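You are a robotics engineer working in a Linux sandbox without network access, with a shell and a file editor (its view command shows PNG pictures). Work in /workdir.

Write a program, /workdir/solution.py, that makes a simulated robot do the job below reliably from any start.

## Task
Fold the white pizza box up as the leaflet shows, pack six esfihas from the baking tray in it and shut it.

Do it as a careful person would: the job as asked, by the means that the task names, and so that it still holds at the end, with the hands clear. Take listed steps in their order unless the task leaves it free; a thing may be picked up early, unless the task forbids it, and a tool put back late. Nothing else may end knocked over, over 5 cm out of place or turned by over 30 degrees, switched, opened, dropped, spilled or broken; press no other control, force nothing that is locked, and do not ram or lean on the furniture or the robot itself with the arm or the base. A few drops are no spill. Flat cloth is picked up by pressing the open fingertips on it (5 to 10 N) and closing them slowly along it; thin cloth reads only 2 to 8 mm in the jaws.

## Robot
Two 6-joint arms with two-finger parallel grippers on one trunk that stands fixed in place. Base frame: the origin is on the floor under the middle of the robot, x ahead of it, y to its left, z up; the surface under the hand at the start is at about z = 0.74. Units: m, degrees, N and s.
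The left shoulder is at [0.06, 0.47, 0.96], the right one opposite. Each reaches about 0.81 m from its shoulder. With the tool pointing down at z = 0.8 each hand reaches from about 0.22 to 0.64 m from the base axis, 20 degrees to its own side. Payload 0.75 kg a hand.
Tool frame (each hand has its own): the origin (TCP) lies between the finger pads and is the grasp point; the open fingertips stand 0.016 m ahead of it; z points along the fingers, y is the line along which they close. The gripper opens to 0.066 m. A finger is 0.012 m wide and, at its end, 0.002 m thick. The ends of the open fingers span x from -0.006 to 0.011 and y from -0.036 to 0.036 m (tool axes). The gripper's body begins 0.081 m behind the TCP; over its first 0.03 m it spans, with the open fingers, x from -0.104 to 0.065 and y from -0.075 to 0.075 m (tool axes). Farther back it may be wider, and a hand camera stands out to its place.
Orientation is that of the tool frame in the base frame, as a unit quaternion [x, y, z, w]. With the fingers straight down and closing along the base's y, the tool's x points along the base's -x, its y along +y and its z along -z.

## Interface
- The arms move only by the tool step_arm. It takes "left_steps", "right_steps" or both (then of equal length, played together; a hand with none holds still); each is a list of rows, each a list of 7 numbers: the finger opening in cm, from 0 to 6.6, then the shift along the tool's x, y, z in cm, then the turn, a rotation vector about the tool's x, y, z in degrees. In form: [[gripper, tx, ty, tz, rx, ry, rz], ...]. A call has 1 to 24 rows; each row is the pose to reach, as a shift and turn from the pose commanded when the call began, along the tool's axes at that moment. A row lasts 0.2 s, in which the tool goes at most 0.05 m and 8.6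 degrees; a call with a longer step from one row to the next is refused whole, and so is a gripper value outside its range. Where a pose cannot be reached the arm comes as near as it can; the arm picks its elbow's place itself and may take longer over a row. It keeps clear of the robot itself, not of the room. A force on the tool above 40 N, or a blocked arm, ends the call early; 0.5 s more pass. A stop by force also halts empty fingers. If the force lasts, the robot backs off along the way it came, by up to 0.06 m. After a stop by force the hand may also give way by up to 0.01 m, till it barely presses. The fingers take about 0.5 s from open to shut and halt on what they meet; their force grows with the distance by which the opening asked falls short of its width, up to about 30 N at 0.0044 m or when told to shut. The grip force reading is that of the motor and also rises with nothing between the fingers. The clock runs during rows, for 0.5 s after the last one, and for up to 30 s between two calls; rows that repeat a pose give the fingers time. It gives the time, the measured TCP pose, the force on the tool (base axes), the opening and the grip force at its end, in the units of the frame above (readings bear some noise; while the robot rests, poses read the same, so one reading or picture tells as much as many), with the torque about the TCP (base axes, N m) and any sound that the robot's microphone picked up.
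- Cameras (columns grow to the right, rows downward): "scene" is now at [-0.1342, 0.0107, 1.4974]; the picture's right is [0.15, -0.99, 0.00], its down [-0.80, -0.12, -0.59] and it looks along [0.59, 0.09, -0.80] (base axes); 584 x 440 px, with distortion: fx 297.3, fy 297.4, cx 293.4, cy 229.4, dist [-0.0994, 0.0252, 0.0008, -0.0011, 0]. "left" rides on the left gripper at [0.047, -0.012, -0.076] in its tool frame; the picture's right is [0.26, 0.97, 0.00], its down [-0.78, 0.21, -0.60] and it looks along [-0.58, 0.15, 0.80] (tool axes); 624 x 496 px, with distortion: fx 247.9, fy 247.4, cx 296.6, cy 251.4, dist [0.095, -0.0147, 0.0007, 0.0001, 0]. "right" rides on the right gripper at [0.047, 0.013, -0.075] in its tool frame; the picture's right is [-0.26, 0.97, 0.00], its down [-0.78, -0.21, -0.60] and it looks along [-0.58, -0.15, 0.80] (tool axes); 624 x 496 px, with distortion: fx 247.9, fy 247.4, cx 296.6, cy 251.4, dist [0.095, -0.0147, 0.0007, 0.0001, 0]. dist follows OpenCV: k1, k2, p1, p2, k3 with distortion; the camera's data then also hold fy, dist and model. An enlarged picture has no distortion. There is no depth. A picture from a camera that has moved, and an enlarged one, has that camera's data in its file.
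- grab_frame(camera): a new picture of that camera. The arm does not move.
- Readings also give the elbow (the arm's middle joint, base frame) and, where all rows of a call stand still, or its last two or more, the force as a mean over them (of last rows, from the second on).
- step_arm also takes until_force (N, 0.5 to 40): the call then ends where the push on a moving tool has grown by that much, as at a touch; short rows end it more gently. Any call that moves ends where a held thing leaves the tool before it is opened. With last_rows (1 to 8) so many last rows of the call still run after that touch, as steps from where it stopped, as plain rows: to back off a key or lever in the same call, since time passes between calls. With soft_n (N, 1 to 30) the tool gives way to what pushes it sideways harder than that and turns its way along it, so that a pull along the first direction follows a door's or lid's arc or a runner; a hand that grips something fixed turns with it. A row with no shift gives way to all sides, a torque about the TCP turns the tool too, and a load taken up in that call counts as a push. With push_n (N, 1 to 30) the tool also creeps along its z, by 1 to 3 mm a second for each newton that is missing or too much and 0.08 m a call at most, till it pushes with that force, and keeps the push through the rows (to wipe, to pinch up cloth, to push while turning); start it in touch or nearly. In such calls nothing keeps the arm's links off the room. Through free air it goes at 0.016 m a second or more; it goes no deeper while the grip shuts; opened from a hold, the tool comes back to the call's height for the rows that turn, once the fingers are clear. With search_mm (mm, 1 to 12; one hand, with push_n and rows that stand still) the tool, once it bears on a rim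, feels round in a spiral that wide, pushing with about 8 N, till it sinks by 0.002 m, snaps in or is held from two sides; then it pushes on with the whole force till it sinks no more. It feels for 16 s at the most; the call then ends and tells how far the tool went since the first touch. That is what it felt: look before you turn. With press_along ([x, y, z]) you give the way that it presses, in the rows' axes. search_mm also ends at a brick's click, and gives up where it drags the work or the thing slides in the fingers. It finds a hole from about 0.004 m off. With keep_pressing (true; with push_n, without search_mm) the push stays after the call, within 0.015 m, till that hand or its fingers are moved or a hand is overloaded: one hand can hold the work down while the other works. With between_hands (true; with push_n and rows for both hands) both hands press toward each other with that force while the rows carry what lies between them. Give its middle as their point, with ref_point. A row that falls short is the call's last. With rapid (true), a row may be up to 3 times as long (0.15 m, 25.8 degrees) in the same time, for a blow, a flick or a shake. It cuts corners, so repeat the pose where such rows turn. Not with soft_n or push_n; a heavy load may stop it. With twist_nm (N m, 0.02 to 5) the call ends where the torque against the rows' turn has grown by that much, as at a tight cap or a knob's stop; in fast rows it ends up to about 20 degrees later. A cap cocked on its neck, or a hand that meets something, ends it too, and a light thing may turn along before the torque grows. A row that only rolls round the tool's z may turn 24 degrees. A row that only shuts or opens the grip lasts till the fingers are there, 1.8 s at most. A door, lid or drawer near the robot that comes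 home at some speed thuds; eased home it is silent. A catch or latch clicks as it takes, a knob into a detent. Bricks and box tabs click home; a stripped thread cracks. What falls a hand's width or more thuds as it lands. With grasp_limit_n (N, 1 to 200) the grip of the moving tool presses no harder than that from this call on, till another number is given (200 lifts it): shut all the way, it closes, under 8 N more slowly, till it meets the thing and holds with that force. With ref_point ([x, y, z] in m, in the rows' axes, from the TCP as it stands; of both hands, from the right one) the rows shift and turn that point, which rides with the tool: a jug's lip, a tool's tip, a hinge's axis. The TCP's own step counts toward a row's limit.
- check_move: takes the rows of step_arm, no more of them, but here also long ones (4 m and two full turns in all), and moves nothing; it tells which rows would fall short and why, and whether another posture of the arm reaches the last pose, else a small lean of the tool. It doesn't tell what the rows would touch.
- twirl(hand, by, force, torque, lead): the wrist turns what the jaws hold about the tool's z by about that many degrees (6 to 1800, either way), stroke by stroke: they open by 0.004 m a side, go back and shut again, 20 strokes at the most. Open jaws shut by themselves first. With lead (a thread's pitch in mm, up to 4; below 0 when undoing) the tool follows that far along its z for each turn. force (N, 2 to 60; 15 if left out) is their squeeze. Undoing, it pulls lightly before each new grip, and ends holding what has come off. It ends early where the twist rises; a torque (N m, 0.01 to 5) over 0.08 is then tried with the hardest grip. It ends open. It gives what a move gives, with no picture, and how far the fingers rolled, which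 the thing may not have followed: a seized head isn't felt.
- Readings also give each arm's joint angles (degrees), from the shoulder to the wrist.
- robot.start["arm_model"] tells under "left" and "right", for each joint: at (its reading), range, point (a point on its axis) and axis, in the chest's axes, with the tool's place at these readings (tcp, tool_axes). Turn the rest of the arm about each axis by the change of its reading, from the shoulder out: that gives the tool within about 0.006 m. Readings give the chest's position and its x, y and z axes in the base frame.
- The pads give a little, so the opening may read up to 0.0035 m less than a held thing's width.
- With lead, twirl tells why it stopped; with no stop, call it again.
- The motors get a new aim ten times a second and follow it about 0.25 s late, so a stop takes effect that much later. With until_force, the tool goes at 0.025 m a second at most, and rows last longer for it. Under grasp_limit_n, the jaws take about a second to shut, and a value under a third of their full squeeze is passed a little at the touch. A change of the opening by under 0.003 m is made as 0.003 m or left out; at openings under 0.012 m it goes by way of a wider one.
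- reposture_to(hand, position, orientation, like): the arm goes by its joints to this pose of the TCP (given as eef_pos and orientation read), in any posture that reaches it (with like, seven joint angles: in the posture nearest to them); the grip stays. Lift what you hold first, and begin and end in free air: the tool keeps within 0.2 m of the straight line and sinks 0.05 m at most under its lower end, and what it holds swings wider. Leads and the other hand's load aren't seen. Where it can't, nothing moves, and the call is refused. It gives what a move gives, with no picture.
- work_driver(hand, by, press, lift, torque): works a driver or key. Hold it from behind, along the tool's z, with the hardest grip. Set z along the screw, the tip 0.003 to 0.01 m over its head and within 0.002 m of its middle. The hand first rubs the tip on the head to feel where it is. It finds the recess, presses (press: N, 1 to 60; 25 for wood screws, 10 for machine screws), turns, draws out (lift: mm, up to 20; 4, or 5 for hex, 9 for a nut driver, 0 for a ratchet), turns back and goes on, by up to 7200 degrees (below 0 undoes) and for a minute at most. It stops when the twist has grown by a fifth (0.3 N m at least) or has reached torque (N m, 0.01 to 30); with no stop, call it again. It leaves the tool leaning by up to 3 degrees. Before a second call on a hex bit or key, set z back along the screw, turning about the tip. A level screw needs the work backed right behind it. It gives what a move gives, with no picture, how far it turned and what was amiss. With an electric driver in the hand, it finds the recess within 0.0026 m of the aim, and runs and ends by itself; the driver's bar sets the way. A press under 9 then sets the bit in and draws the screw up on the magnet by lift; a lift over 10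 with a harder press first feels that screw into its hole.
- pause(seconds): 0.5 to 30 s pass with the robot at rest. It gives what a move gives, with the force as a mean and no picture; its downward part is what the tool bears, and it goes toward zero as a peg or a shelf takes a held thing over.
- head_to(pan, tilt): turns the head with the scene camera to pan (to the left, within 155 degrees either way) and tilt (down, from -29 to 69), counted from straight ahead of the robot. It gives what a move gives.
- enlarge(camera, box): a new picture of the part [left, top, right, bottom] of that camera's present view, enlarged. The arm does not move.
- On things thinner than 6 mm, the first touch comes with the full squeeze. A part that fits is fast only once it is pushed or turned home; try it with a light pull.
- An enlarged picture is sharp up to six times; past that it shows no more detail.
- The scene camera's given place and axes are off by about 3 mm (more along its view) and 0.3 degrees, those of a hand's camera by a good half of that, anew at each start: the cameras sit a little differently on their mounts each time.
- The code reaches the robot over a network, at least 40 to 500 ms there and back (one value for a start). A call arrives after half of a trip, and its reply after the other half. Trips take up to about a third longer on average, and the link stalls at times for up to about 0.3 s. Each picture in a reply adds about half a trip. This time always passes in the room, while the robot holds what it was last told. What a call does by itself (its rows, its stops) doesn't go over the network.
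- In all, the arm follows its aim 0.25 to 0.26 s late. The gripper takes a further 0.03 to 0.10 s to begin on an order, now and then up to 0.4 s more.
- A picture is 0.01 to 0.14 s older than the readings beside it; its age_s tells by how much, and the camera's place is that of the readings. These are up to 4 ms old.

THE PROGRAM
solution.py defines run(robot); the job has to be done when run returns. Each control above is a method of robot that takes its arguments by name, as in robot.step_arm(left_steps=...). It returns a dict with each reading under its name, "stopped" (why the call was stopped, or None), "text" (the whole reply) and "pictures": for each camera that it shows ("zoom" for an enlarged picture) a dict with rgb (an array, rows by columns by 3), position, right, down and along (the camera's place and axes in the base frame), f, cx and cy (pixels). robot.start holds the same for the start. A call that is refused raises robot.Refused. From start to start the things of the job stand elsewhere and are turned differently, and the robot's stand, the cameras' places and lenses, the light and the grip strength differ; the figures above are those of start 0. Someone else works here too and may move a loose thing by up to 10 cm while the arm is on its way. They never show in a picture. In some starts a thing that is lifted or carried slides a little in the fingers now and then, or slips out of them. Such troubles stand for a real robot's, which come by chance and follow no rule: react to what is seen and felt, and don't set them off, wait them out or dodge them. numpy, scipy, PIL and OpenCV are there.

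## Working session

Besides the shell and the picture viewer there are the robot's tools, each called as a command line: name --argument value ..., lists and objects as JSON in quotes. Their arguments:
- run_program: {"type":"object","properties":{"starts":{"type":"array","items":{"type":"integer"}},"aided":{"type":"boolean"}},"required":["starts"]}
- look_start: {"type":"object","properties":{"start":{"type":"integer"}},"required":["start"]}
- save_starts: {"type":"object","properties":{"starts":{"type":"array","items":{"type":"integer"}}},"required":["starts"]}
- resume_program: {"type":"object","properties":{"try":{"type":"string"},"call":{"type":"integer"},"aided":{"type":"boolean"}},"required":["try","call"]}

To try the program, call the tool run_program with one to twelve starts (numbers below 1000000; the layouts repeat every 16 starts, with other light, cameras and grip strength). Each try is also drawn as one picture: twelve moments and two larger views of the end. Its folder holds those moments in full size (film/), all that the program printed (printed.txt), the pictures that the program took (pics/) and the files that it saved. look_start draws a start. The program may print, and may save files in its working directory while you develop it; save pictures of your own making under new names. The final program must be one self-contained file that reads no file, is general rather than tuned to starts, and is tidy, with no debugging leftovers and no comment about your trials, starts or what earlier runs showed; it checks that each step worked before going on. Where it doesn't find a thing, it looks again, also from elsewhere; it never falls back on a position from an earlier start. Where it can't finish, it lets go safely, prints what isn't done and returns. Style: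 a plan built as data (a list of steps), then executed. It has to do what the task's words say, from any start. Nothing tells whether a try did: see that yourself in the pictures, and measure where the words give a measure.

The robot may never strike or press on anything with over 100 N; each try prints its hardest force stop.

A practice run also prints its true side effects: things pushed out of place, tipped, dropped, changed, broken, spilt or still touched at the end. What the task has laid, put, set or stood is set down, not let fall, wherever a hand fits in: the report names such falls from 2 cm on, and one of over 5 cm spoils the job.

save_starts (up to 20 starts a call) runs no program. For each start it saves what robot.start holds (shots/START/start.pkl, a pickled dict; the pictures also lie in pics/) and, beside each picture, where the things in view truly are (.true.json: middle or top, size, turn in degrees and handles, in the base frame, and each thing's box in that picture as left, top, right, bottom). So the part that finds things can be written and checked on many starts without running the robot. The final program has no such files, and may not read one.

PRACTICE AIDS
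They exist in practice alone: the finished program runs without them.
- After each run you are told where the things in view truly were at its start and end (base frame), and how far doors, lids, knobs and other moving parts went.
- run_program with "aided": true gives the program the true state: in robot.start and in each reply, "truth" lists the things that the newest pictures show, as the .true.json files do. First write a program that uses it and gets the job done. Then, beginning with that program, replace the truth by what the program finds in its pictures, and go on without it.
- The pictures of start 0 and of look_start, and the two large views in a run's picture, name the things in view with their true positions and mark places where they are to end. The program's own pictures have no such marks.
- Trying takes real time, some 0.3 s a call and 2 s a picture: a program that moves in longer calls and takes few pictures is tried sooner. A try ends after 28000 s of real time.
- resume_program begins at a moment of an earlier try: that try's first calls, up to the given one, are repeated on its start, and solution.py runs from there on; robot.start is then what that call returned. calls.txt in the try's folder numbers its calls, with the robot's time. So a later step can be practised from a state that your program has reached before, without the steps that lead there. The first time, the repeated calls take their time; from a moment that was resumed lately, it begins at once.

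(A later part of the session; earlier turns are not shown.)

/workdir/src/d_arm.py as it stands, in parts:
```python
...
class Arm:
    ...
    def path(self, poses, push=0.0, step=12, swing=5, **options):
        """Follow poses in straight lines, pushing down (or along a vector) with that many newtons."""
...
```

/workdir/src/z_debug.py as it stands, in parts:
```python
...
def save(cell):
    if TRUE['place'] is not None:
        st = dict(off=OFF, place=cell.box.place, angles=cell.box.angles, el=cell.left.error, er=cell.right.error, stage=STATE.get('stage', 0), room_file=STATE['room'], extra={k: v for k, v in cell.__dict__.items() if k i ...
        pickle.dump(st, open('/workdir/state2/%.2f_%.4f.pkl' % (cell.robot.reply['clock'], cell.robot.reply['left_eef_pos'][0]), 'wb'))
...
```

run_program --starts '[500,501,502,503,504,505,506,507,508,509,510,511]'

```text
start 500: the program ran to its end; ended at 1669 s after 1080 calls; force stops 0; side effects: none; picture: runs/142_start500/film.png
truly, at the start (base frame, m): white pizza box middle [0.323, 0.258, 0.741], turned 1.0 degrees; esfiha middle [0.312, -0.054, 0.753], turned -141.0 degrees; white pizza box inside top [0.323, 0.26, 0.743], turned 1.0 degrees; esfiha middle [0.281, -0.215, 0.753], turned 59.0 degrees; esfiha middle [0.361, -0.231, 0.753], turned 9.0 degrees; esfiha middle [0.393, -0.07, 0.753], turned 169.0 degrees; esfiha middle [0.377, -0.15, 0.753], turned -91.0 degrees; esfiha middle [0.297, -0.134, 0.753], turned -41.0 degrees; white pizza box front wall middle [0.325, 0.13, 0.741], turned to -0.0 degrees (shut 90.0, open 0.0); white pizza box wall top middle [0.325, 0.105, 0.741], turned to 0.0 degrees (shut 90.0, open 0.0); white pizza box right side middle [0.446, 0.26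, 0.741], turned to 0.0 degrees (shut 90.0, open 0.0); white pizza box right front ear middle [0.448, 0.129, 0.741], turned to 0.0 degrees (shut 90.0, open 0.0); white pizza box inner wall middle [0.325, 0.08, 0.741], turned to 0.0 degrees (shut 90.0, open 0.0); white pizza box left side middle [0.2, 0.256, 0.741], turned to 0.0 degrees (shut 90.0, open 0.0); white pizza box back wall middle [0.321, 0.386, 0.741], turned to -0.0 degrees (shut 90.0, open 0.0); white pizza box right back ear middle [0.444, 0.387, 0.741], turned to 0.0 degrees (shut 90.0, open 0.0)
truly, at the end (base frame, m): white pizza box middle [0.372, 0.133, 0.741], turned -9.0 degrees; esfiha middle [0.415, 0.195, 0.752], turned -171.0 degrees; white pizza box inside top [0.373, 0.135, 0.743], turned -9.0 degrees; esfiha middle [0.339, 0.208, 0.752], turned 133.0 degrees; esfiha middle [0.42, 0.137, 0.752], turned -66.0 degrees; esfiha middle [0.342, 0.144, 0.752], turned -77.0 degrees; esfiha middle [0.395, 0.076, 0.752], turned 70.0 degrees; esfiha middle [0.322, 0.085, 0.752], turned 36.0 degrees
truly, parts that move: white pizza box front wall turns from 90 (shut) to 0 (open) degrees: -0 at the start, -0.3 to 94.5 on the way, 89.4 at the end; white pizza box wall top turns from 90 (shut) to 0 (open) degrees: 0 at the start, 0 to 97.6 on the way, 94 at the end; white pizza box right side turns from 90 (shut) to 0 (open) degrees: 0 at the start, -0.1 to 147 on the way, 91.1 at the end; white pizza box right front ear turns from 90 (shut) to 0 (open) degrees: 0 at the start, -23 to 145.6 on the way, 89.6 at the end; white pizza box inner wall turns from 90 (shut) to 0 (open) degrees: 0 at the start, 0 to 109.7 on the way, 85.1 at the end; white pizza box left side turns from 90 (shut) to 0 (open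) degrees: 0 at the start, -0.1 to 149.6 on the way, 89.7 at the end; white pizza box back wall turns from 90 (shut) to 0 (open) degrees: -0 at the start, -10.8 to 90.6 on the way, 87.2 at the end; white pizza box right back ear turns from 90 (shut) to 0 (open) degrees: 0 at the start, -23.3 to 154.3 on the way, 85.2 at the end
the box is packed and shut

start 501: the program ran to its end; ended at 1871 s after 1152 calls; force stops 0; side effects: none; picture: runs/142_start501/film.png
truly, at the start (base frame, m): white pizza box middle [0.481, 0.239, 0.741], turned -4.0 degrees; esfiha middle [0.495, -0.109, 0.753], turned -127.0 degrees; white pizza box inside top [0.481, 0.241, 0.743], turned -4.0 degrees; esfiha middle [0.576, -0.273, 0.753], turned 123.0 degrees; esfiha middle [0.511, -0.224, 0.753], turned 23.0 degrees; esfiha middle [0.446, -0.175, 0.753], turned -77.0 degrees; esfiha middle [0.56, -0.159, 0.753], turned -27.0 degrees; esfiha middle [0.626, -0.208, 0.753], turned 73.0 degrees; white pizza box left front ear middle [0.35, 0.117, 0.741], turned to 0.0 degrees (shut 90.0, open 0.0); white pizza box left side middle [0.358, 0.247, 0.741], turned to 0.0 degrees (shut 90.0, open 0.0); white pizza box front wall middle [0.473, 0.111, 0.741], turned to -0.0 degrees (shut 90.0, open 0.0); baking tray middle [0.536, -0.191, 0.744], turned -127.0 degrees; white pizza box wall top middle [0.471, 0.086, 0.741], turned to 0.0 degrees (shut 90.0, open 0.0); white pizza box inner wall middle [0.469, 0.062, 0.741], turned to 0.0 degrees (shut 90.0, open 0.0); white pizza box right front ear middle [0.595, 0.101, 0.741], turned to 0.0 degrees (shut 90.0, open 0.0); white pizza box left back ear middle [0.366, 0.374, 0.741], turned to 0.0 degrees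 (shut 90.0, open 0.0)
truly, at the end (base frame, m): white pizza box middle [0.38, 0.057, 0.741], turned -16.0 degrees; esfiha middle [0.432, 0.11, 0.752], turned -111.0 degrees; white pizza box inside top [0.38, 0.059, 0.743], turned -16.0 degrees; esfiha middle [0.356, 0.131, 0.752], turned -3.0 degrees; esfiha middle [0.427, 0.05, 0.752], turned -60.0 degrees; esfiha middle [0.354, 0.073, 0.752], turned 110.0 degrees; esfiha middle [0.398, -0.006, 0.752], turned 50.0 degrees; esfiha middle [0.322, 0.014, 0.752], turned 165.0 degrees
truly, parts that move: white pizza box left front ear turns from 90 (shut) to 0 (open) degrees: 0 at the start, -29 to 146.9 on the way, 89.5 at the end; white pizza box left side turns from 90 (shut) to 0 (open) degrees: 0 at the start, -0.8 to 149.1 on the way, 89.7 at the end; white pizza box front wall turns from 90 (shut) to 0 (open) degrees: -0 at the start, -10.9 to 94 on the way, 89.3 at the end; white pizza box wall top turns from 90 (shut) to 0 (open) degrees: 0 at the start, -0.1 to 97.9 on the way, 93.5 at the end; white pizza box inner wall turns from 90 (shut) to 0 (open) degrees: 0 at the start, 0 to 109.6 on the way, 85.7 at the end; white pizza box right front ear turns from 90 (shut) to 0 (open) degrees: 0 at the start, -9.3 to 143.8 on the way, 89.5 at the end; white pizza box left back ear turns from 90 (shut) to 0 (open) degrees: 0 at the start, -30 to 154.9 on the way, 89.3 at the end; white pizza box right side turns from 90 (shut) to 0 (open) degrees: 0 at the start, -0.1 to 140.6 on the way, 89.6 at the end
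trying again: the esfiha has moved
the box is packed and shut

start 502: the program ran to its end; ended at 1811 s after 1144 calls; force stops 0; side effects: none; picture: runs/142_start502/film.png
truly, at the start (base frame, m): white pizza box middle [0.413, 0.142, 0.741], turned 1.0 degrees; esfiha middle [0.474, -0.345, 0.753], turned 1.0 degrees; white pizza box inside top [0.412, 0.144, 0.743], turned 1.0 degrees; esfiha middle [0.397, -0.318, 0.753], turned 51.0 degrees; esfiha middle [0.502, -0.268, 0.753], turned -99.0 degrees; esfiha middle [0.452, -0.163, 0.753], turned -149.0 degrees; esfiha middle [0.424, -0.24, 0.753], turned -49.0 degrees; esfiha middle [0.529, -0.19, 0.753], turned 161.0 degrees; baking tray middle [0.463, -0.254, 0.744], turned 161.0 degrees; white pizza box left front ear middle [0.292, 0.01, 0.741], turned to 0.0 degrees (shut 90.0, open 0.0); white pizza box front wall middle [0.415, 0.014, 0.741], turned to -0.0 degrees (shut 90.0, open 0.0); white pizza box left side middle [0.289, 0.14, 0.741], turned to 0.0 degrees (shut 90.0, open 0.0); white pizza box wall top middle [0.416, -0.011, 0.741], turned to 0.0 degrees (shut 90.0, open 0.0); white pizza box inner wall middle [0.416, -0.035, 0.741], turned to 0.0 degrees (shut 90.0, open 0.0); white pizza box right front ear middle [0.538, 0.014, 0.741], turned to 0.0 degrees (shut 90.0, open 0.0); white pizza box right side middle [0.536, 0.145, 0.741], turned to 0.0 degrees (shut 90.0, open 0.0)
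truly, at the end (base frame, m): white pizza box middle [0.343, 0.02, 0.741], turned -9.0 degrees; esfiha middle [0.384, 0.08, 0.752], turned -128.0 degrees; white pizza box inside top [0.343, 0.022, 0.743], turned -9.0 degrees; esfiha middle [0.308, 0.091, 0.752], turned -164.0 degrees; esfiha middle [0.386, 0.015, 0.752], turned -25.0 degrees; esfiha middle [0.311, 0.03, 0.752], turned -61.0 degrees; esfiha middle [0.364, -0.043, 0.752], turned 82.0 degrees; esfiha middle [0.288, -0.028, 0.752], turned 46.0 degrees
truly, parts that move: white pizza box left front ear turns from 90 (shut) to 0 (open) degrees: 0 at the start, -15.3 to 147.1 on the way, 89.6 at the end; white pizza box front wall turns from 90 (shut) to 0 (open) degrees: -0 at the start, -0 to 97.1 on the way, 89.4 at the end; white pizza box left side turns from 90 (shut) to 0 (open) degrees: 0 at the start, -0.1 to 143.7 on the way, 91.2 at the end; white pizza box wall top turns from 90 (shut) to 0 (open) degrees: 0 at the start, -0.1 to 98.1 on the way, 93.7 at the end; white pizza box inner wall turns from 90 (shut) to 0 (open) degrees: 0 at the start, 0 to 109 on the way, 85.4 at the end; white pizza box right front ear turns from 90 (shut) to 0 (open) degrees: 0 at the start, -7.8 to 138 on the way, 89.6 at the end; white pizza box right side turns from 90 (shut) to 0 (open) degrees: 0 at the start, -0.3 to 140.2 on the way, 90.3 at the end; white pizza box left back ear turns from 90 (shut) to 0 (open) degrees: 0 at the start, -16 to 156.1 on the way, 89.4 at the end
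the box is packed and shut

start 503: the program ran to its end; ended at 1684 s after 1110 calls; force stops 0; side effects: none; picture: runs/142_start503/film.png
truly, at the start (base frame, m): white pizza box middle [0.38, 0.38, 0.741], turned -2.0 degrees; esfiha middle [0.404, -0.109, 0.753], turned 115.0 degrees; white pizza box inside top [0.38, 0.382, 0.743], turned -2.0 degrees; esfiha middle [0.452, -0.042, 0.753], turned -145.0 degrees; esfiha middle [0.29, -0.128, 0.753], turned -35.0 degrees; esfiha middle [0.385, 0.005, 0.753], turned 165.0 degrees; esfiha middle [0.337, -0.062, 0.753], turned 65.0 degrees; esfiha middle [0.357, -0.176, 0.753], turned 15.0 degrees; baking tray middle [0.371, -0.085, 0.744], turned -35.0 degrees; white pizza box front wall middle [0.374, 0.252, 0.741], turned to -0.0 degrees (shut 90.0, open 0.0); white pizza box wall top middle [0.373, 0.227, 0.741], turned to 0.0 degrees (shut 90.0, open 0.0); white pizza box inner wall middle [0.372, 0.202, 0.741], turned to 0.0 degrees (shut 90.0, open 0.0); white pizza box right front ear middle [0.497, 0.245, 0.741], turned to 0.0 degrees (shut 90.0, open 0.0); white pizza box right side middle [0.503, 0.375, 0.741], turned to 0.0 degrees (shut 90.0, open 0.0); white pizza box left front ear middle [0.251, 0.255, 0.741], turned to 0.0 degrees (shut 90.0, open 0.0); white pizza box left side middle [0.257, 0.385, 0.741], turned to 0.0 degrees (shut 90.0, open 0.0)
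truly, at the end (base frame, m): white pizza box middle [0.339, 0.197, 0.741], turned -1.0 degrees; esfiha middle [0.373, 0.262, 0.752], turned 133.0 degrees; white pizza box inside top [0.339, 0.198, 0.743], turned -1.0 degrees; esfiha middle [0.299, 0.261, 0.752], turned 41.0 degrees; esfiha middle [0.385, 0.209, 0.752], turned -179.0 degrees; esfiha middle [0.308, 0.207, 0.752], turned -55.0 degrees; esfiha middle [0.371, 0.143, 0.752], turned 90.0 degrees; esfiha middle [0.295, 0.141, 0.752], turned -7.0 degrees; white pizza box back wall middle [0.34, 0.304, 0.763], turned to 87.2 degrees (shut 90.0, open 0.0); white pizza box right back ear middle [0.416, 0.3, 0.763], turned to 89.4 degrees (shut 90.0, open 0.0)
truly, parts that move: white pizza box front wall turns from 90 (shut) to 0 (open) degrees: -0 at the start, -2.5 to 94.3 on the way, 89.4 at the end; white pizza box wall top turns from 90 (shut) to 0 (open) degrees: 0 at the start, 0 to 98 on the way, 94.4 at the end; white pizza box inner wall turns from 90 (shut) to 0 (open) degrees: 0 at the start, 0 to 109.8 on the way, 84.8 at the end; white pizza box right front ear turns from 90 (shut) to 0 (open) degrees: 0 at the start, -13.9 to 143.2 on the way, 89.6 at the end; white pizza box right side turns from 90 (shut) to 0 (open) degrees: 0 at the start, -0.1 to 142.5 on the way, 90.8 at the end; white pizza box left front ear turns from 90 (shut) to 0 (open) degrees: 0 at the start, -23.1 to 147.3 on the way, 89.5 at the end; white pizza box left side turns from 90 (shut) to 0 (open) degrees: 0 at the start, -0.1 to 146.8 on the way, 89.7 at the end; white pizza box back wall turns from 90 (shut) to 0 (open) degrees: -0 at the start, -0.1 to 90.6 on the way, 87.2 at the end
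trying again: the esfiha has moved
the box is packed and shut

start 504: the program ran to its end; ended at 1742 s after 1124 calls; force stops 0; side effects: none; picture: runs/142_start504/film.png
truly, at the start (base frame, m): white pizza box middle [0.404, 0.293, 0.741], turned 18.0 degrees; esfiha middle [0.492, -0.043, 0.753], turned 133.0 degrees; white pizza box inside top [0.403, 0.294, 0.743], turned 18.0 degrees; esfiha middle [0.524, -0.119, 0.753], turned -177.0 degrees; esfiha middle [0.448, -0.151, 0.753], turned 83.0 degrees; esfiha middle [0.341, -0.107, 0.753], turned -67.0 degrees; esfiha middle [0.417, -0.075, 0.753], turned 33.0 degrees; esfiha middle [0.373, -0.182, 0.753], turned -17.0 degrees; white pizza box left front ear middle [0.328, 0.13, 0.741], turned to 0.0 degrees (shut 90.0, open 0.0); white pizza box front wall middle [0.444, 0.171, 0.741], turned to -0.0 degrees (shut 90.0, open 0.0); white pizza box wall top middle [0.452, 0.147, 0.741], turned to 0.0 degrees (shut 90.0, open 0.0); white pizza box left side middle [0.287, 0.254, 0.741], turned to 0.0 degrees (shut 90.0, open 0.0); white pizza box inner wall middle [0.46, 0.124, 0.741], turned to 0.0 degrees (shut 90.0, open 0.0); baking tray middle [0.433, -0.113, 0.744], turned -67.0 degrees; white pizza box right front ear middle [0.562, 0.208, 0.741], turned to 0.0 degrees (shut 90.0, open 0.0); white pizza box right side middle [0.521, 0.332, 0.741], turned to 0.0 degrees (shut 90.0, open 0.0)
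truly, at the end (base frame, m): white pizza box middle [0.368, 0.129, 0.741], turned -10.0 degrees; esfiha middle [0.413, 0.19, 0.752], turned -98.0 degrees; white pizza box inside top [0.368, 0.131, 0.743], turned -10.0 degrees; esfiha middle [0.334, 0.201, 0.752], turned -5.0 degrees; esfiha middle [0.413, 0.13, 0.752], turned 149.0 degrees; esfiha middle [0.339, 0.14, 0.752], turned -154.0 degrees; esfiha middle [0.389, 0.067, 0.752], turned 103.0 degrees; esfiha middle [0.312, 0.077, 0.752], turned 6.0 degrees
truly, parts that move: white pizza box left front ear turns from 90 (shut) to 0 (open) degrees: 0 at the start, -21.1 to 146.4 on the way, 89.5 at the end; white pizza box front wall turns from 90 (shut) to 0 (open) degrees: -0 at the start, -0.4 to 94.3 on the way, 89.3 at the end; white pizza box wall top turns from 90 (shut) to 0 (open) degrees: 0 at the start, 0 to 98 on the way, 93.4 at the end; white pizza box left side turns from 90 (shut) to 0 (open) degrees: 0 at the start, -0.1 to 146 on the way, 89.9 at the end; white pizza box inner wall turns from 90 (shut) to 0 (open) degrees: 0 at the start, 0 to 109.9 on the way, 85.7 at the end; white pizza box right front ear turns from 90 (shut) to 0 (open) degrees: 0 at the start, -10.7 to 141.2 on the way, 89.5 at the end; white pizza box right side turns from 90 (shut) to 0 (open) degrees: 0 at the start, -0.1 to 141.5 on the way, 89.6 at the end; white pizza box left back ear turns from 90 (shut) to 0 (open) degrees: 0 at the start, -20.5 to 154.1 on the way, 89.3 at the end
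the box is packed and shut

start 505: the program ran to its end; ended at 1545 s after 996 calls; force stops 0; side effects: none; picture: runs/142_start505/film.png
truly, at the start (base frame, m): white pizza box middle [0.346, 0.139, 0.741], turned 24.0 degrees; esfiha middle [0.461, -0.22, 0.753], turned -56.0 degrees; white pizza box inside top [0.345, 0.14, 0.743], turned 24.0 degrees; esfiha middle [0.522, -0.121, 0.753], turned -106.0 degrees; esfiha middle [0.541, -0.201, 0.753], turned -156.0 degrees; esfiha middle [0.621, -0.182, 0.753], turned 104.0 degrees; esfiha middle [0.442, -0.141, 0.753], turned -6.0 degrees; esfiha middle [0.601, -0.102, 0.753], turned 154.0 degrees; white pizza box front wall middle [0.399, 0.022, 0.741], turned to -0.0 degrees (shut 90.0, open 0.0); white pizza box left side middle [0.234, 0.088, 0.741], turned to 0.0 degrees (shut 90.0, open 0.0); white pizza box wall top middle [0.409, -0.001, 0.741], turned to 0.0 degrees (shut 90.0, open 0.0); white pizza box left front ear middle [0.287, -0.03, 0.741], turned to 0.0 degrees (shut 90.0, open 0.0); white pizza box right side middle [0.458, 0.189, 0.741], turned to 0.0 degrees (shut 90.0, open 0.0); white pizza box inner wall middle [0.419, -0.023, 0.741], turned to 0.0 degrees (shut 90.0, open 0.0); white pizza box back wall middle [0.294, 0.256, 0.741], turned to -0.0 degrees (shut 90.0, open 0.0); white pizza box right front ear middle [0.512, 0.07, 0.741], turned to 0.0 degrees (shut 90.0, open 0.0)
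truly, at the end (base frame, m): white pizza box middle [0.346, 0.034, 0.741], turned -5.0 degrees; esfiha middle [0.386, 0.098, 0.752], turned 180.0 degrees; white pizza box inside top [0.347, 0.036, 0.743], turned -5.0 degrees; esfiha middle [0.308, 0.104, 0.752], turned -71.0 degrees; esfiha middle [0.391, 0.035, 0.752], turned 10.0 degrees; esfiha middle [0.312, 0.04, 0.752], turned 142.0 degrees; esfiha middle [0.373, -0.023, 0.752], turned -129.0 degrees; esfiha middle [0.296, -0.017, 0.752], turned -25.0 degrees
truly, parts that move: white pizza box front wall turns from 90 (shut) to 0 (open) degrees: -0 at the start, -0.3 to 94.2 on the way, 89.3 at the end; white pizza box left side turns from 90 (shut) to 0 (open) degrees: 0 at the start, -0.1 to 141.3 on the way, 89.5 at the end; white pizza box wall top turns from 90 (shut) to 0 (open) degrees: 0 at the start, -0.1 to 97.9 on the way, 92.5 at the end; white pizza box left front ear turns from 90 (shut) to 0 (open) degrees: 0 at the start, -9.8 to 146.7 on the way, 89.5 at the end; white pizza box right side turns from 90 (shut) to 0 (open) degrees: 0 at the start, -0.1 to 139.7 on the way, 90.9 at the end; white pizza box inner wall turns from 90 (shut) to 0 (open) degrees: 0 at the start, -0.1 to 109.9 on the way, 86.6 at the end; white pizza box back wall turns from 90 (shut) to 0 (open) degrees: -0 at the start, -3.4 to 90.6 on the way, 87.2 at the end; white pizza box right front ear turns from 90 (shut) to 0 (open) degrees: 0 at the start, -6.8 to 141.6 on the way, 89.6 at the end
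trying again: the esfiha has moved
the box is packed and shut

start 506: the program ran to its end; ended at 2068 s after 1105 calls; force stops 0; side effects: none; picture: runs/142_start506/film.png
truly, at the start (base frame, m): white pizza box middle [0.441, 0.245, 0.741], turned 13.0 degrees; esfiha middle [0.54, -0.136, 0.753], turned -135.0 degrees; white pizza box inside top [0.441, 0.246, 0.743], turned 13.0 degrees; esfiha middle [0.431, -0.175, 0.753], turned 75.0 degrees; esfiha middle [0.47, -0.284, 0.753], turned 25.0 degrees; esfiha middle [0.396, -0.249, 0.753], turned -25.0 degrees; esfiha middle [0.505, -0.21, 0.753], turned 125.0 degrees; esfiha middle [0.466, -0.101, 0.753], turned 175.0 degrees; white pizza box left front ear middle [0.352, 0.089, 0.741], turned to 0.0 degrees (shut 90.0, open 0.0); white pizza box left side middle [0.321, 0.216, 0.741], turned to 0.0 degrees (shut 90.0, open 0.0); white pizza box front wall middle [0.471, 0.12, 0.741], turned to -0.0 degrees (shut 90.0, open 0.0); white pizza box wall top middle [0.477, 0.096, 0.741], turned to 0.0 degrees (shut 90.0, open 0.0); white pizza box inner wall middle [0.482, 0.072, 0.741], turned to 0.0 degrees (shut 90.0, open 0.0); white pizza box left back ear middle [0.292, 0.34, 0.741], turned to 0.0 degrees (shut 90.0, open 0.0); baking tray middle [0.468, -0.192, 0.744], turned -25.0 degrees; white pizza box back wall middle [0.411, 0.369, 0.741], turned to -0.0 degrees (shut 90.0, open 0.0)
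truly, at the end (base frame, m): white pizza box middle [0.341, 0.067, 0.741], turned -10.0 degrees; esfiha middle [0.382, 0.121, 0.752], turned -168.0 degrees; white pizza box inside top [0.341, 0.068, 0.743], turned -10.0 degrees; esfiha middle [0.307, 0.136, 0.752], turned -105.0 degrees; esfiha middle [0.384, 0.061, 0.752], turned 93.0 degrees; esfiha middle [0.308, 0.072, 0.752], turned 159.0 degrees; esfiha middle [0.364, 0.007, 0.752], turned -3.0 degrees; esfiha middle [0.285, 0.018, 0.752], turned 66.0 degrees
truly, parts that move: white pizza box left front ear turns from 90 (shut) to 0 (open) degrees: 0 at the start, -27.2 to 146.9 on the way, 89.6 at the end; white pizza box left side turns from 90 (shut) to 0 (open) degrees: 0 at the start, -0.1 to 148.4 on the way, 91.5 at the end; white pizza box front wall turns from 90 (shut) to 0 (open) degrees: -0 at the start, -0.5 to 95.4 on the way, 89.4 at the end; white pizza box wall top turns from 90 (shut) to 0 (open) degrees: 0 at the start, 0 to 98.5 on the way, 93.9 at the end; white pizza box inner wall turns from 90 (shut) to 0 (open) degrees: 0 at the start, 0 to 109.9 on the way, 85.3 at the end; white pizza box left back ear turns from 90 (shut) to 0 (open) degrees: 0 at the start, -27.5 to 155.3 on the way, 89.4 at the end; white pizza box back wall turns from 90 (shut) to 0 (open) degrees: -0 at the start, -1.5 to 90.7 on the way, 87.2 at the end; white pizza box right front ear turns from 90 (shut) to 0 (open) degrees: 0 at the start, -21.7 to 143.6 on the way, 89.5 at the end
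the box is packed and shut

start 507: the program ran to its end; ended at 1953 s after 1095 calls; force stops 0; side effects: none; picture: runs/142_start507/film.png
truly, at the start (base frame, m): white pizza box middle [0.372, 0.282, 0.741], turned 9.0 degrees; esfiha middle [0.408, -0.184, 0.753], turned 60.0 degrees; white pizza box inside top [0.372, 0.283, 0.743], turned 9.0 degrees; esfiha middle [0.379, -0.022, 0.753], turned -100.0 degrees; esfiha middle [0.327, -0.198, 0.753], turned 10.0 degrees; esfiha middle [0.313, -0.118, 0.753], turned 110.0 degrees; esfiha middle [0.299, -0.037, 0.753], turned -150.0 degrees; esfiha middle [0.394, -0.103, 0.753], turned 160.0 degrees; baking tray middle [0.353, -0.11, 0.744], turned 10.0 degrees; white pizza box left front ear middle [0.271, 0.134, 0.741], turned to 0.0 degrees (shut 90.0, open 0.0); white pizza box front wall middle [0.392, 0.155, 0.741], turned to -0.0 degrees (shut 90.0, open 0.0); white pizza box wall top middle [0.396, 0.13, 0.741], turned to 0.0 degrees (shut 90.0, open 0.0); white pizza box inner wall middle [0.4, 0.106, 0.741], turned to 0.0 degrees (shut 90.0, open 0.0); white pizza box left side middle [0.251, 0.263, 0.741], turned to 0.0 degrees (shut 90.0, open 0.0); white pizza box right front ear middle [0.514, 0.172, 0.741], turned to 0.0 degrees (shut 90.0, open 0.0); white pizza box right side middle [0.494, 0.301, 0.741], turned to 0.0 degrees (shut 90.0, open 0.0)
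truly, at the end (base frame, m): white pizza box middle [0.347, 0.157, 0.741], turned -4.0 degrees; esfiha middle [0.387, 0.222, 0.752], turned -132.0 degrees; white pizza box inside top [0.347, 0.159, 0.743], turned -4.0 degrees; esfiha middle [0.309, 0.225, 0.752], turned -175.0 degrees; esfiha middle [0.396, 0.158, 0.752], turned 131.0 degrees; esfiha middle [0.316, 0.168, 0.752], turned 88.0 degrees; esfiha middle [0.379, 0.103, 0.752], turned 83.0 degrees; esfiha middle [0.3, 0.107, 0.752], turned 34.0 degrees
truly, parts that move: white pizza box left front ear turns from 90 (shut) to 0 (open) degrees: 0 at the start, -37.3 to 145.1 on the way, 89.6 at the end; white pizza box front wall turns from 90 (shut) to 0 (open) degrees: -0 at the start, -1.4 to 93.7 on the way, 89.4 at the end; white pizza box wall top turns from 90 (shut) to 0 (open) degrees: 0 at the start, 0 to 97.3 on the way, 93.9 at the end; white pizza box inner wall turns from 90 (shut) to 0 (open) degrees: 0 at the start, 0 to 109.8 on the way, 85.2 at the end; white pizza box left side turns from 90 (shut) to 0 (open) degrees: 0 at the start, -0.1 to 151.1 on the way, 91.1 at the end; white pizza box right front ear turns from 90 (shut) to 0 (open) degrees: 0 at the start, -18.4 to 143 on the way, 89.6 at the end; white pizza box right side turns from 90 (shut) to 0 (open) degrees: 0 at the start, -0.1 to 144.8 on the way, 90.8 at the end; white pizza box lid turns from 90 (shut) to 0 (open) degrees: 0 at the start, -3.1 to 94.7 on the way, 94.7 at the end
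the box is packed and shut

start 508: the program ran to its end; ended at 1989 s after 1241 calls; force stops 0; side effects: none; picture: runs/142_start508/film.png
truly, at the start (base frame, m): white pizza box middle [0.394, 0.186, 0.741], turned 6.0 degrees; esfiha middle [0.449, -0.221, 0.753], turned -120.0 degrees; white pizza box inside top [0.394, 0.188, 0.743], turned 6.0 degrees; esfiha middle [0.502, -0.158, 0.753], turned 140.0 degrees; esfiha middle [0.396, -0.283, 0.753], turned -20.0 degrees; esfiha middle [0.334, -0.23, 0.753], turned 30.0 degrees; esfiha middle [0.387, -0.168, 0.753], turned -70.0 degrees; esfiha middle [0.44, -0.105, 0.753], turned -170.0 degrees; baking tray middle [0.418, -0.194, 0.744], turned 140.0 degrees; white pizza box left side middle [0.271, 0.174, 0.741], turned to 0.0 degrees (shut 90.0, open 0.0); white pizza box front wall middle [0.407, 0.059, 0.741], turned to -0.0 degrees (shut 90.0, open 0.0); white pizza box left front ear middle [0.285, 0.044, 0.741], turned to 0.0 degrees (shut 90.0, open 0.0); white pizza box wall top middle [0.409, 0.034, 0.741], turned to 0.0 degrees (shut 90.0, open 0.0); white pizza box inner wall middle [0.412, 0.01, 0.741], turned to 0.0 degrees (shut 90.0, open 0.0); white pizza box right side middle [0.516, 0.199, 0.741], turned to 0.0 degrees (shut 90.0, open 0.0); white pizza box left back ear middle [0.258, 0.3, 0.741], turned to 0.0 degrees (shut 90.0, open 0.0)
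truly, at the end (base frame, m): white pizza box middle [0.348, 0.077, 0.741], turned -11.0 degrees; esfiha middle [0.394, 0.131, 0.752], turned -156.0 degrees; white pizza box inside top [0.348, 0.078, 0.743], turned -11.0 degrees; esfiha middle [0.319, 0.147, 0.752], turned 161.0 degrees; esfiha middle [0.395, 0.07, 0.752], turned -55.0 degrees; esfiha middle [0.324, 0.088, 0.752], turned -89.0 degrees; esfiha middle [0.371, 0.016, 0.752], turned 45.0 degrees; esfiha middle [0.294, 0.025, 0.752], turned 15.0 degrees
truly, parts that move: white pizza box left side turns from 90 (shut) to 0 (open) degrees: 0 at the start, -0.1 to 146.7 on the way, 89.7 at the end; white pizza box front wall turns from 90 (shut) to 0 (open) degrees: -0 at the start, -3.3 to 98.7 on the way, 89.4 at the end; white pizza box left front ear turns from 90 (shut) to 0 (open) degrees: 0 at the start, -23.7 to 147.7 on the way, 89.5 at the end; white pizza box wall top turns from 90 (shut) to 0 (open) degrees: 0 at the start, 0 to 98.1 on the way, 94 at the end; white pizza box inner wall turns from 90 (shut) to 0 (open) degrees: 0 at the start, 0 to 110.3 on the way, 85.2 at the end; white pizza box right side turns from 90 (shut) to 0 (open) degrees: 0 at the start, -0.1 to 141.5 on the way, 90.2 at the end; white pizza box left back ear turns from 90 (shut) to 0 (open) degrees: 0 at the start, -23.4 to 154.7 on the way, 89.3 at the end; white pizza box back wall turns from 90 (shut) to 0 (open) degrees: -0 at the start, -8.1 to 90.6 on the way, 87.2 at the end
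the box is packed and shut

start 509: the program ran to its end; ended at 1912 s after 1143 calls; force stops 1, the hardest at 42 N; side effects: none; picture: runs/142_start509/film.png
truly, at the start (base frame, m): white pizza box middle [0.417, 0.166, 0.741], turned 18.0 degrees; esfiha middle [0.422, -0.139, 0.753], turned -148.0 degrees; white pizza box inside top [0.417, 0.168, 0.743], turned 18.0 degrees; esfiha middle [0.311, -0.173, 0.753], turned -98.0 degrees; esfiha middle [0.456, -0.25, 0.753], turned 62.0 degrees; esfiha middle [0.384, -0.211, 0.753], turned 162.0 degrees; esfiha middle [0.494, -0.177, 0.753], turned 112.0 degrees; esfiha middle [0.35, -0.1, 0.753], turned -48.0 degrees; white pizza box left side middle [0.3, 0.129, 0.741], turned to 0.0 degrees (shut 90.0, open 0.0); baking tray middle [0.403, -0.175, 0.744], turned 62.0 degrees; white pizza box left front ear middle [0.34, 0.005, 0.741], turned to 0.0 degrees (shut 90.0, open 0.0); white pizza box front wall middle [0.456, 0.044, 0.741], turned to -0.0 degrees (shut 90.0, open 0.0); white pizza box wall top middle [0.464, 0.02, 0.741], turned to 0.0 degrees (shut 90.0, open 0.0); white pizza box inner wall middle [0.471, -0.003, 0.741], turned to 0.0 degrees (shut 90.0, open 0.0); white pizza box left back ear middle [0.261, 0.25, 0.741], turned to 0.0 degrees (shut 90.0, open 0.0); white pizza box back wall middle [0.378, 0.288, 0.741], turned to -0.0 degrees (shut 90.0, open 0.0)
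truly, at the end (base frame, m): white pizza box middle [0.339, 0.076, 0.741], turned -5.0 degrees; esfiha middle [0.38, 0.136, 0.752], turned -27.0 degrees; white pizza box inside top [0.339, 0.077, 0.743], turned -5.0 degrees; esfiha middle [0.303, 0.143, 0.752], turned -117.0 degrees; esfiha middle [0.385, 0.076, 0.752], turned 141.0 degrees; esfiha middle [0.308, 0.084, 0.752], turned -77.0 degrees; esfiha middle [0.367, 0.017, 0.752], turned -172.0 degrees; esfiha middle [0.288, 0.024, 0.752], turned 101.0 degrees
truly, parts that move: white pizza box left side turns from 90 (shut) to 0 (open) degrees: 0 at the start, -0.1 to 144.9 on the way, 89.5 at the end; white pizza box left front ear turns from 90 (shut) to 0 (open) degrees: 0 at the start, -18.1 to 147.4 on the way, 89.6 at the end; white pizza box front wall turns from 90 (shut) to 0 (open) degrees: -0 at the start, -1 to 95.7 on the way, 89.3 at the end; white pizza box wall top turns from 90 (shut) to 0 (open) degrees: 0 at the start, -0.1 to 98 on the way, 90.7 at the end; white pizza box inner wall turns from 90 (shut) to 0 (open) degrees: 0 at the start, 0 to 109 on the way, 88.4 at the end; white pizza box left back ear turns from 90 (shut) to 0 (open) degrees: 0 at the start, -19.2 to 155.6 on the way, 89.3 at the end; white pizza box back wall turns from 90 (shut) to 0 (open) degrees: -0 at the start, -10.9 to 90.6 on the way, 87.2 at the end; white pizza box right side turns from 90 (shut) to 0 (open) degrees: 0 at the start, -0.1 to 139.6 on the way, 89.5 at the end
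trying again: stopped in row 5 (left hand): the force on the tool passed its limit at 42 N (the readings are from after the stop); the commanded pose is now the measured one
the box is packed and shut

start 510: the program ran to its end; ended at 1782 s after 1072 calls; force stops 0; side effects: none; picture: runs/142_start510/film.png
truly, at the start (base frame, m): white pizza box middle [0.424, 0.347, 0.741], turned -16.0 degrees; esfiha middle [0.369, -0.063, 0.753], turned 24.0 degrees; white pizza box inside top [0.425, 0.348, 0.743], turned -16.0 degrees; esfiha middle [0.29, -0.083, 0.753], turned -76.0 degrees; esfiha middle [0.449, -0.043, 0.753], turned 124.0 degrees; esfiha middle [0.31, -0.163, 0.753], turned -26.0 degrees; esfiha middle [0.469, -0.123, 0.753], turned 174.0 degrees; esfiha middle [0.389, -0.143, 0.753], turned 74.0 degrees; white pizza box inner wall middle [0.374, 0.177, 0.741], turned to 0.0 degrees (shut 90.0, open 0.0); baking tray middle [0.379, -0.103, 0.744], turned -76.0 degrees; white pizza box wall top middle [0.381, 0.2, 0.741], turned to 0.0 degrees (shut 90.0, open 0.0); white pizza box front wall middle [0.388, 0.224, 0.741], turned to -0.0 degrees (shut 90.0, open 0.0); white pizza box left front ear middle [0.27, 0.257, 0.741], turned to 0.0 degrees (shut 90.0, open 0.0); white pizza box right front ear middle [0.505, 0.187, 0.741], turned to 0.0 degrees (shut 90.0, open 0.0); white pizza box left side middle [0.306, 0.382, 0.741], turned to 0.0 degrees (shut 90.0, open 0.0); white pizza box right side middle [0.543, 0.312, 0.741], turned to 0.0 degrees (shut 90.0, open 0.0)
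truly, at the end (base frame, m): white pizza box middle [0.355, 0.133, 0.741], turned -5.0 degrees; esfiha middle [0.396, 0.195, 0.752], turned -6.0 degrees; white pizza box inside top [0.355, 0.135, 0.743], turned -5.0 degrees; esfiha middle [0.319, 0.201, 0.752], turned -98.0 degrees; esfiha middle [0.401, 0.137, 0.752], turned 87.0 degrees; esfiha middle [0.323, 0.142, 0.752], turned -159.0 degrees; esfiha middle [0.381, 0.075, 0.752], turned 89.0 degrees; esfiha middle [0.305, 0.076, 0.752], turned -11.0 degrees
truly, parts that move: white pizza box inner wall turns from 90 (shut) to 0 (open) degrees: 0 at the start, 0 to 109.9 on the way, 86.1 at the end; white pizza box wall top turns from 90 (shut) to 0 (open) degrees: 0 at the start, -0.2 to 97.6 on the way, 93 at the end; white pizza box front wall turns from 90 (shut) to 0 (open) degrees: -0 at the start, -0.7 to 93.6 on the way, 89.3 at the end; white pizza box left front ear turns from 90 (shut) to 0 (open) degrees: 0 at the start, -34.6 to 144.3 on the way, 89.6 at the end; white pizza box right front ear turns from 90 (shut) to 0 (open) degrees: 0 at the start, -10.3 to 144.6 on the way, 89.5 at the end; white pizza box left side turns from 90 (shut) to 0 (open) degrees: 0 at the start, -0.1 to 150.5 on the way, 91.4 at the end; white pizza box right side turns from 90 (shut) to 0 (open) degrees: 0 at the start, -0.1 to 141.5 on the way, 89.6 at the end; white pizza box left back ear turns from 90 (shut) to 0 (open) degrees: 0 at the start, -35.3 to 154.6 on the way, 89.4 at the end
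the box is packed and shut

start 511: the program ran to its end; ended at 1723 s after 1106 calls; force stops 0; side effects: none; picture: runs/142_start511/film.png
truly, at the start (base frame, m): white pizza box middle [0.407, 0.169, 0.741], turned 23.0 degrees; esfiha middle [0.392, -0.329, 0.753], turned 33.0 degrees; white pizza box inside top [0.407, 0.171, 0.743], turned 23.0 degrees; esfiha middle [0.313, -0.304, 0.753], turned -17.0 degrees; esfiha middle [0.338, -0.226, 0.753], turned 83.0 degrees; esfiha middle [0.44, -0.172, 0.753], turned -127.0 degrees; esfiha middle [0.416, -0.25, 0.753], turned 133.0 degrees; esfiha middle [0.362, -0.148, 0.753], turned -177.0 degrees; white pizza box left front ear middle [0.344, 0.002, 0.741], turned to 0.0 degrees (shut 90.0, open 0.0); white pizza box left side middle [0.293, 0.122, 0.741], turned to 0.0 degrees (shut 90.0, open 0.0); baking tray middle [0.377, -0.238, 0.744], turned -17.0 degrees; white pizza box front wall middle [0.456, 0.05, 0.741], turned to -0.0 degrees (shut 90.0, open 0.0); white pizza box wall top middle [0.466, 0.028, 0.741], turned to 0.0 degrees (shut 90.0, open 0.0); white pizza box inner wall middle [0.475, 0.005, 0.741], turned to 0.0 degrees (shut 90.0, open 0.0); white pizza box left back ear middle [0.245, 0.24, 0.741], turned to 0.0 degrees (shut 90.0, open 0.0); white pizza box right front ear middle [0.571, 0.096, 0.741], turned to 0.0 degrees (shut 90.0, open 0.0)
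truly, at the end (base frame, m): white pizza box middle [0.336, 0.051, 0.741], turned -6.0 degrees; esfiha middle [0.373, 0.112, 0.752], turned -164.0 degrees; white pizza box inside top [0.336, 0.052, 0.743], turned -6.0 degrees; esfiha middle [0.3, 0.123, 0.752], turned -99.0 degrees; esfiha middle [0.377, 0.049, 0.752], turned 99.0 degrees; esfiha middle [0.298, 0.056, 0.752], turned 167.0 degrees; esfiha middle [0.36, -0.006, 0.752], turned 7.0 degrees; esfiha middle [0.282, 0.003, 0.752], turned 73.0 degrees
truly, parts that move: white pizza box left front ear turns from 90 (shut) to 0 (open) degrees: 0 at the start, -15 to 147.5 on the way, 89.6 at the end; white pizza box left side turns from 90 (shut) to 0 (open) degrees: 0 at the start, -0.1 to 144 on the way, 89.6 at the end; white pizza box front wall turns from 90 (shut) to 0 (open) degrees: -0 at the start, -0 to 96.7 on the way, 89.3 at the end; white pizza box wall top turns from 90 (shut) to 0 (open) degrees: 0 at the start, 0 to 98.1 on the way, 93.2 at the end; white pizza box inner wall turns from 90 (shut) to 0 (open) degrees: 0 at the start, 0 to 110 on the way, 85.9 at the end; white pizza box left back ear turns from 90 (shut) to 0 (open) degrees: 0 at the start, -15.7 to 156.6 on the way, 81.8 at the end; white pizza box right front ear turns from 90 (shut) to 0 (open) degrees: 0 at the start, -12.4 to 142.7 on the way, 89.5 at the end; white pizza box lid flap turns from 90 (shut) to 0 (open) degrees: 0 at the start, 0 to 114.9 on the way, 84.8 at the end
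trying again: the box has moved
the box is packed and shut
```

```bash
cd /workdir; cmp solution.py clean_v5.py && echo same; ls runs/142_start500 runs/142_start500/film; cat /tmp/mont.py
```

```text
same
runs/142_start500:
calls.txt
film
film.png
pics
printed.txt
solution.py

runs/142_start500/film:
00_0s.png
01_47s.png
02_98s.png
03_209s.png
04_329s.png
05_500s.png
06_695s.png
07_857s.png
08_1059s.png
09_1388s.png
10_1525s.png
11_1669s.png
import sys
from PIL import Image
d=sys.argv[1]; cols=int(sys.argv[2]); fs=sys.argv[3:]
w,h=(624,496) if cols<4 else (468,372)
W=Image.new('RGB',(w*cols,h*((len(fs)+cols-1)//cols)))
for k,f in enumerate(fs):
    im=Image.open(f'{d}/{f}.png'); im.thumbnail((w,h)); W.paste(im,(w*(k%cols),h*(k//cols)))
W.save('/tmp/m.png')
```

View /workdir/runs/142_start509/film.png

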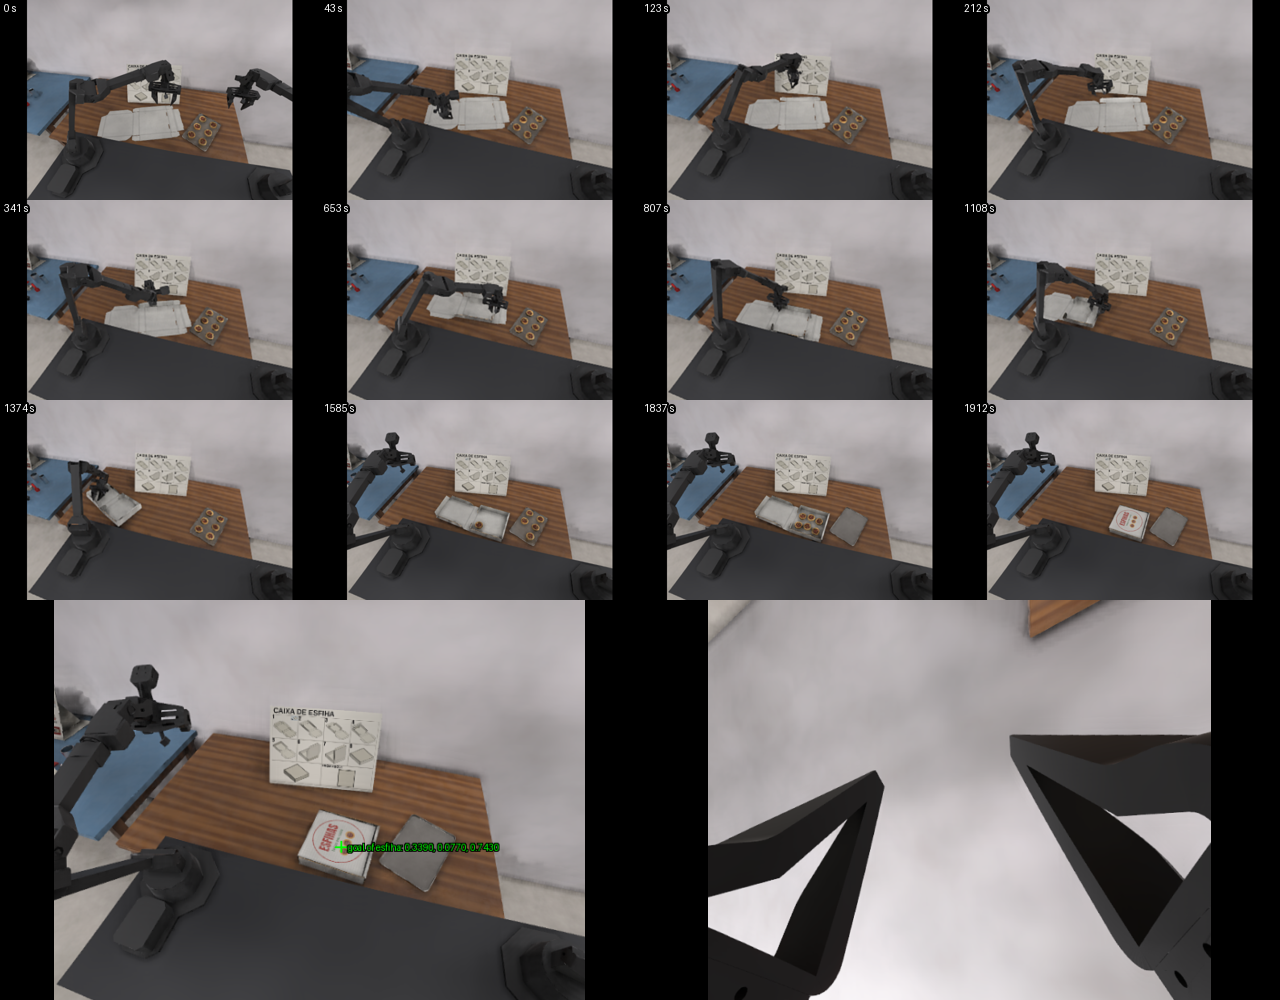

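```bash
cd /workdir; ls runs/142_start500/pics | tail -8; python - <<'EOF'
import glob, os
from PIL import Image, ImageDraw
W=Image.new('RGB',(4*400,3*300))
Z=Image.new('RGB',(4*400,3*320))
for k,s in enumerate(range(500,512)):
    d=f'runs/142_start{s}'
    f=sorted(glob.glob(d+'/film/*.png'))[-1]
    im=Image.open(f).convert('RGB'); w,h=im.size
    im=im.crop((int(w*.25),int(h*.25),int(w*.95),int(h*.95))).resize((400,300),Image.LANCZOS)
    ImageDraw.Draw(im).text((4,4),str(s),fill='yellow'); W.paste(im,(400*(k%4),300*(k//4)))
    z=sorted(glob.glob(d+'/pics/*zoom*.png'), key=lambda p:int(os.path.basename(p).split('_')[0]))
    if z:
        im=Image.open(z[-1]).convert('RGB'); im.thumbnail((400,320)); ImageDraw.Draw(im).text((4,4),str(s)+' '+os.path.basename(z[-1]),fill='yellow'); Z.paste(im,(400*(k%4),320*(k//4)))
W.save('/tmp/ends.png'); Z.save('/tmp/zooms.png')
EOF
grep -il "thud\|left the tool" runs/142_start5*/calls.txt runs/142_start5*/printed.txt; tail -3 runs/142_start509/calls.txt | cut -c1-200; grep -n -i "stopped\|force" runs/142_start509/calls.txt | cut -c1-160 | head
```

```text
978_zoom.json
978_zoom.png
982_right.json
982_right.png
989_zoom.json
989_zoom.png
990_right.json
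990_right.png
1140 1911.3 s head_to
1141 1911.5 s grab_frame
1142 1911.8 s enlarge
```

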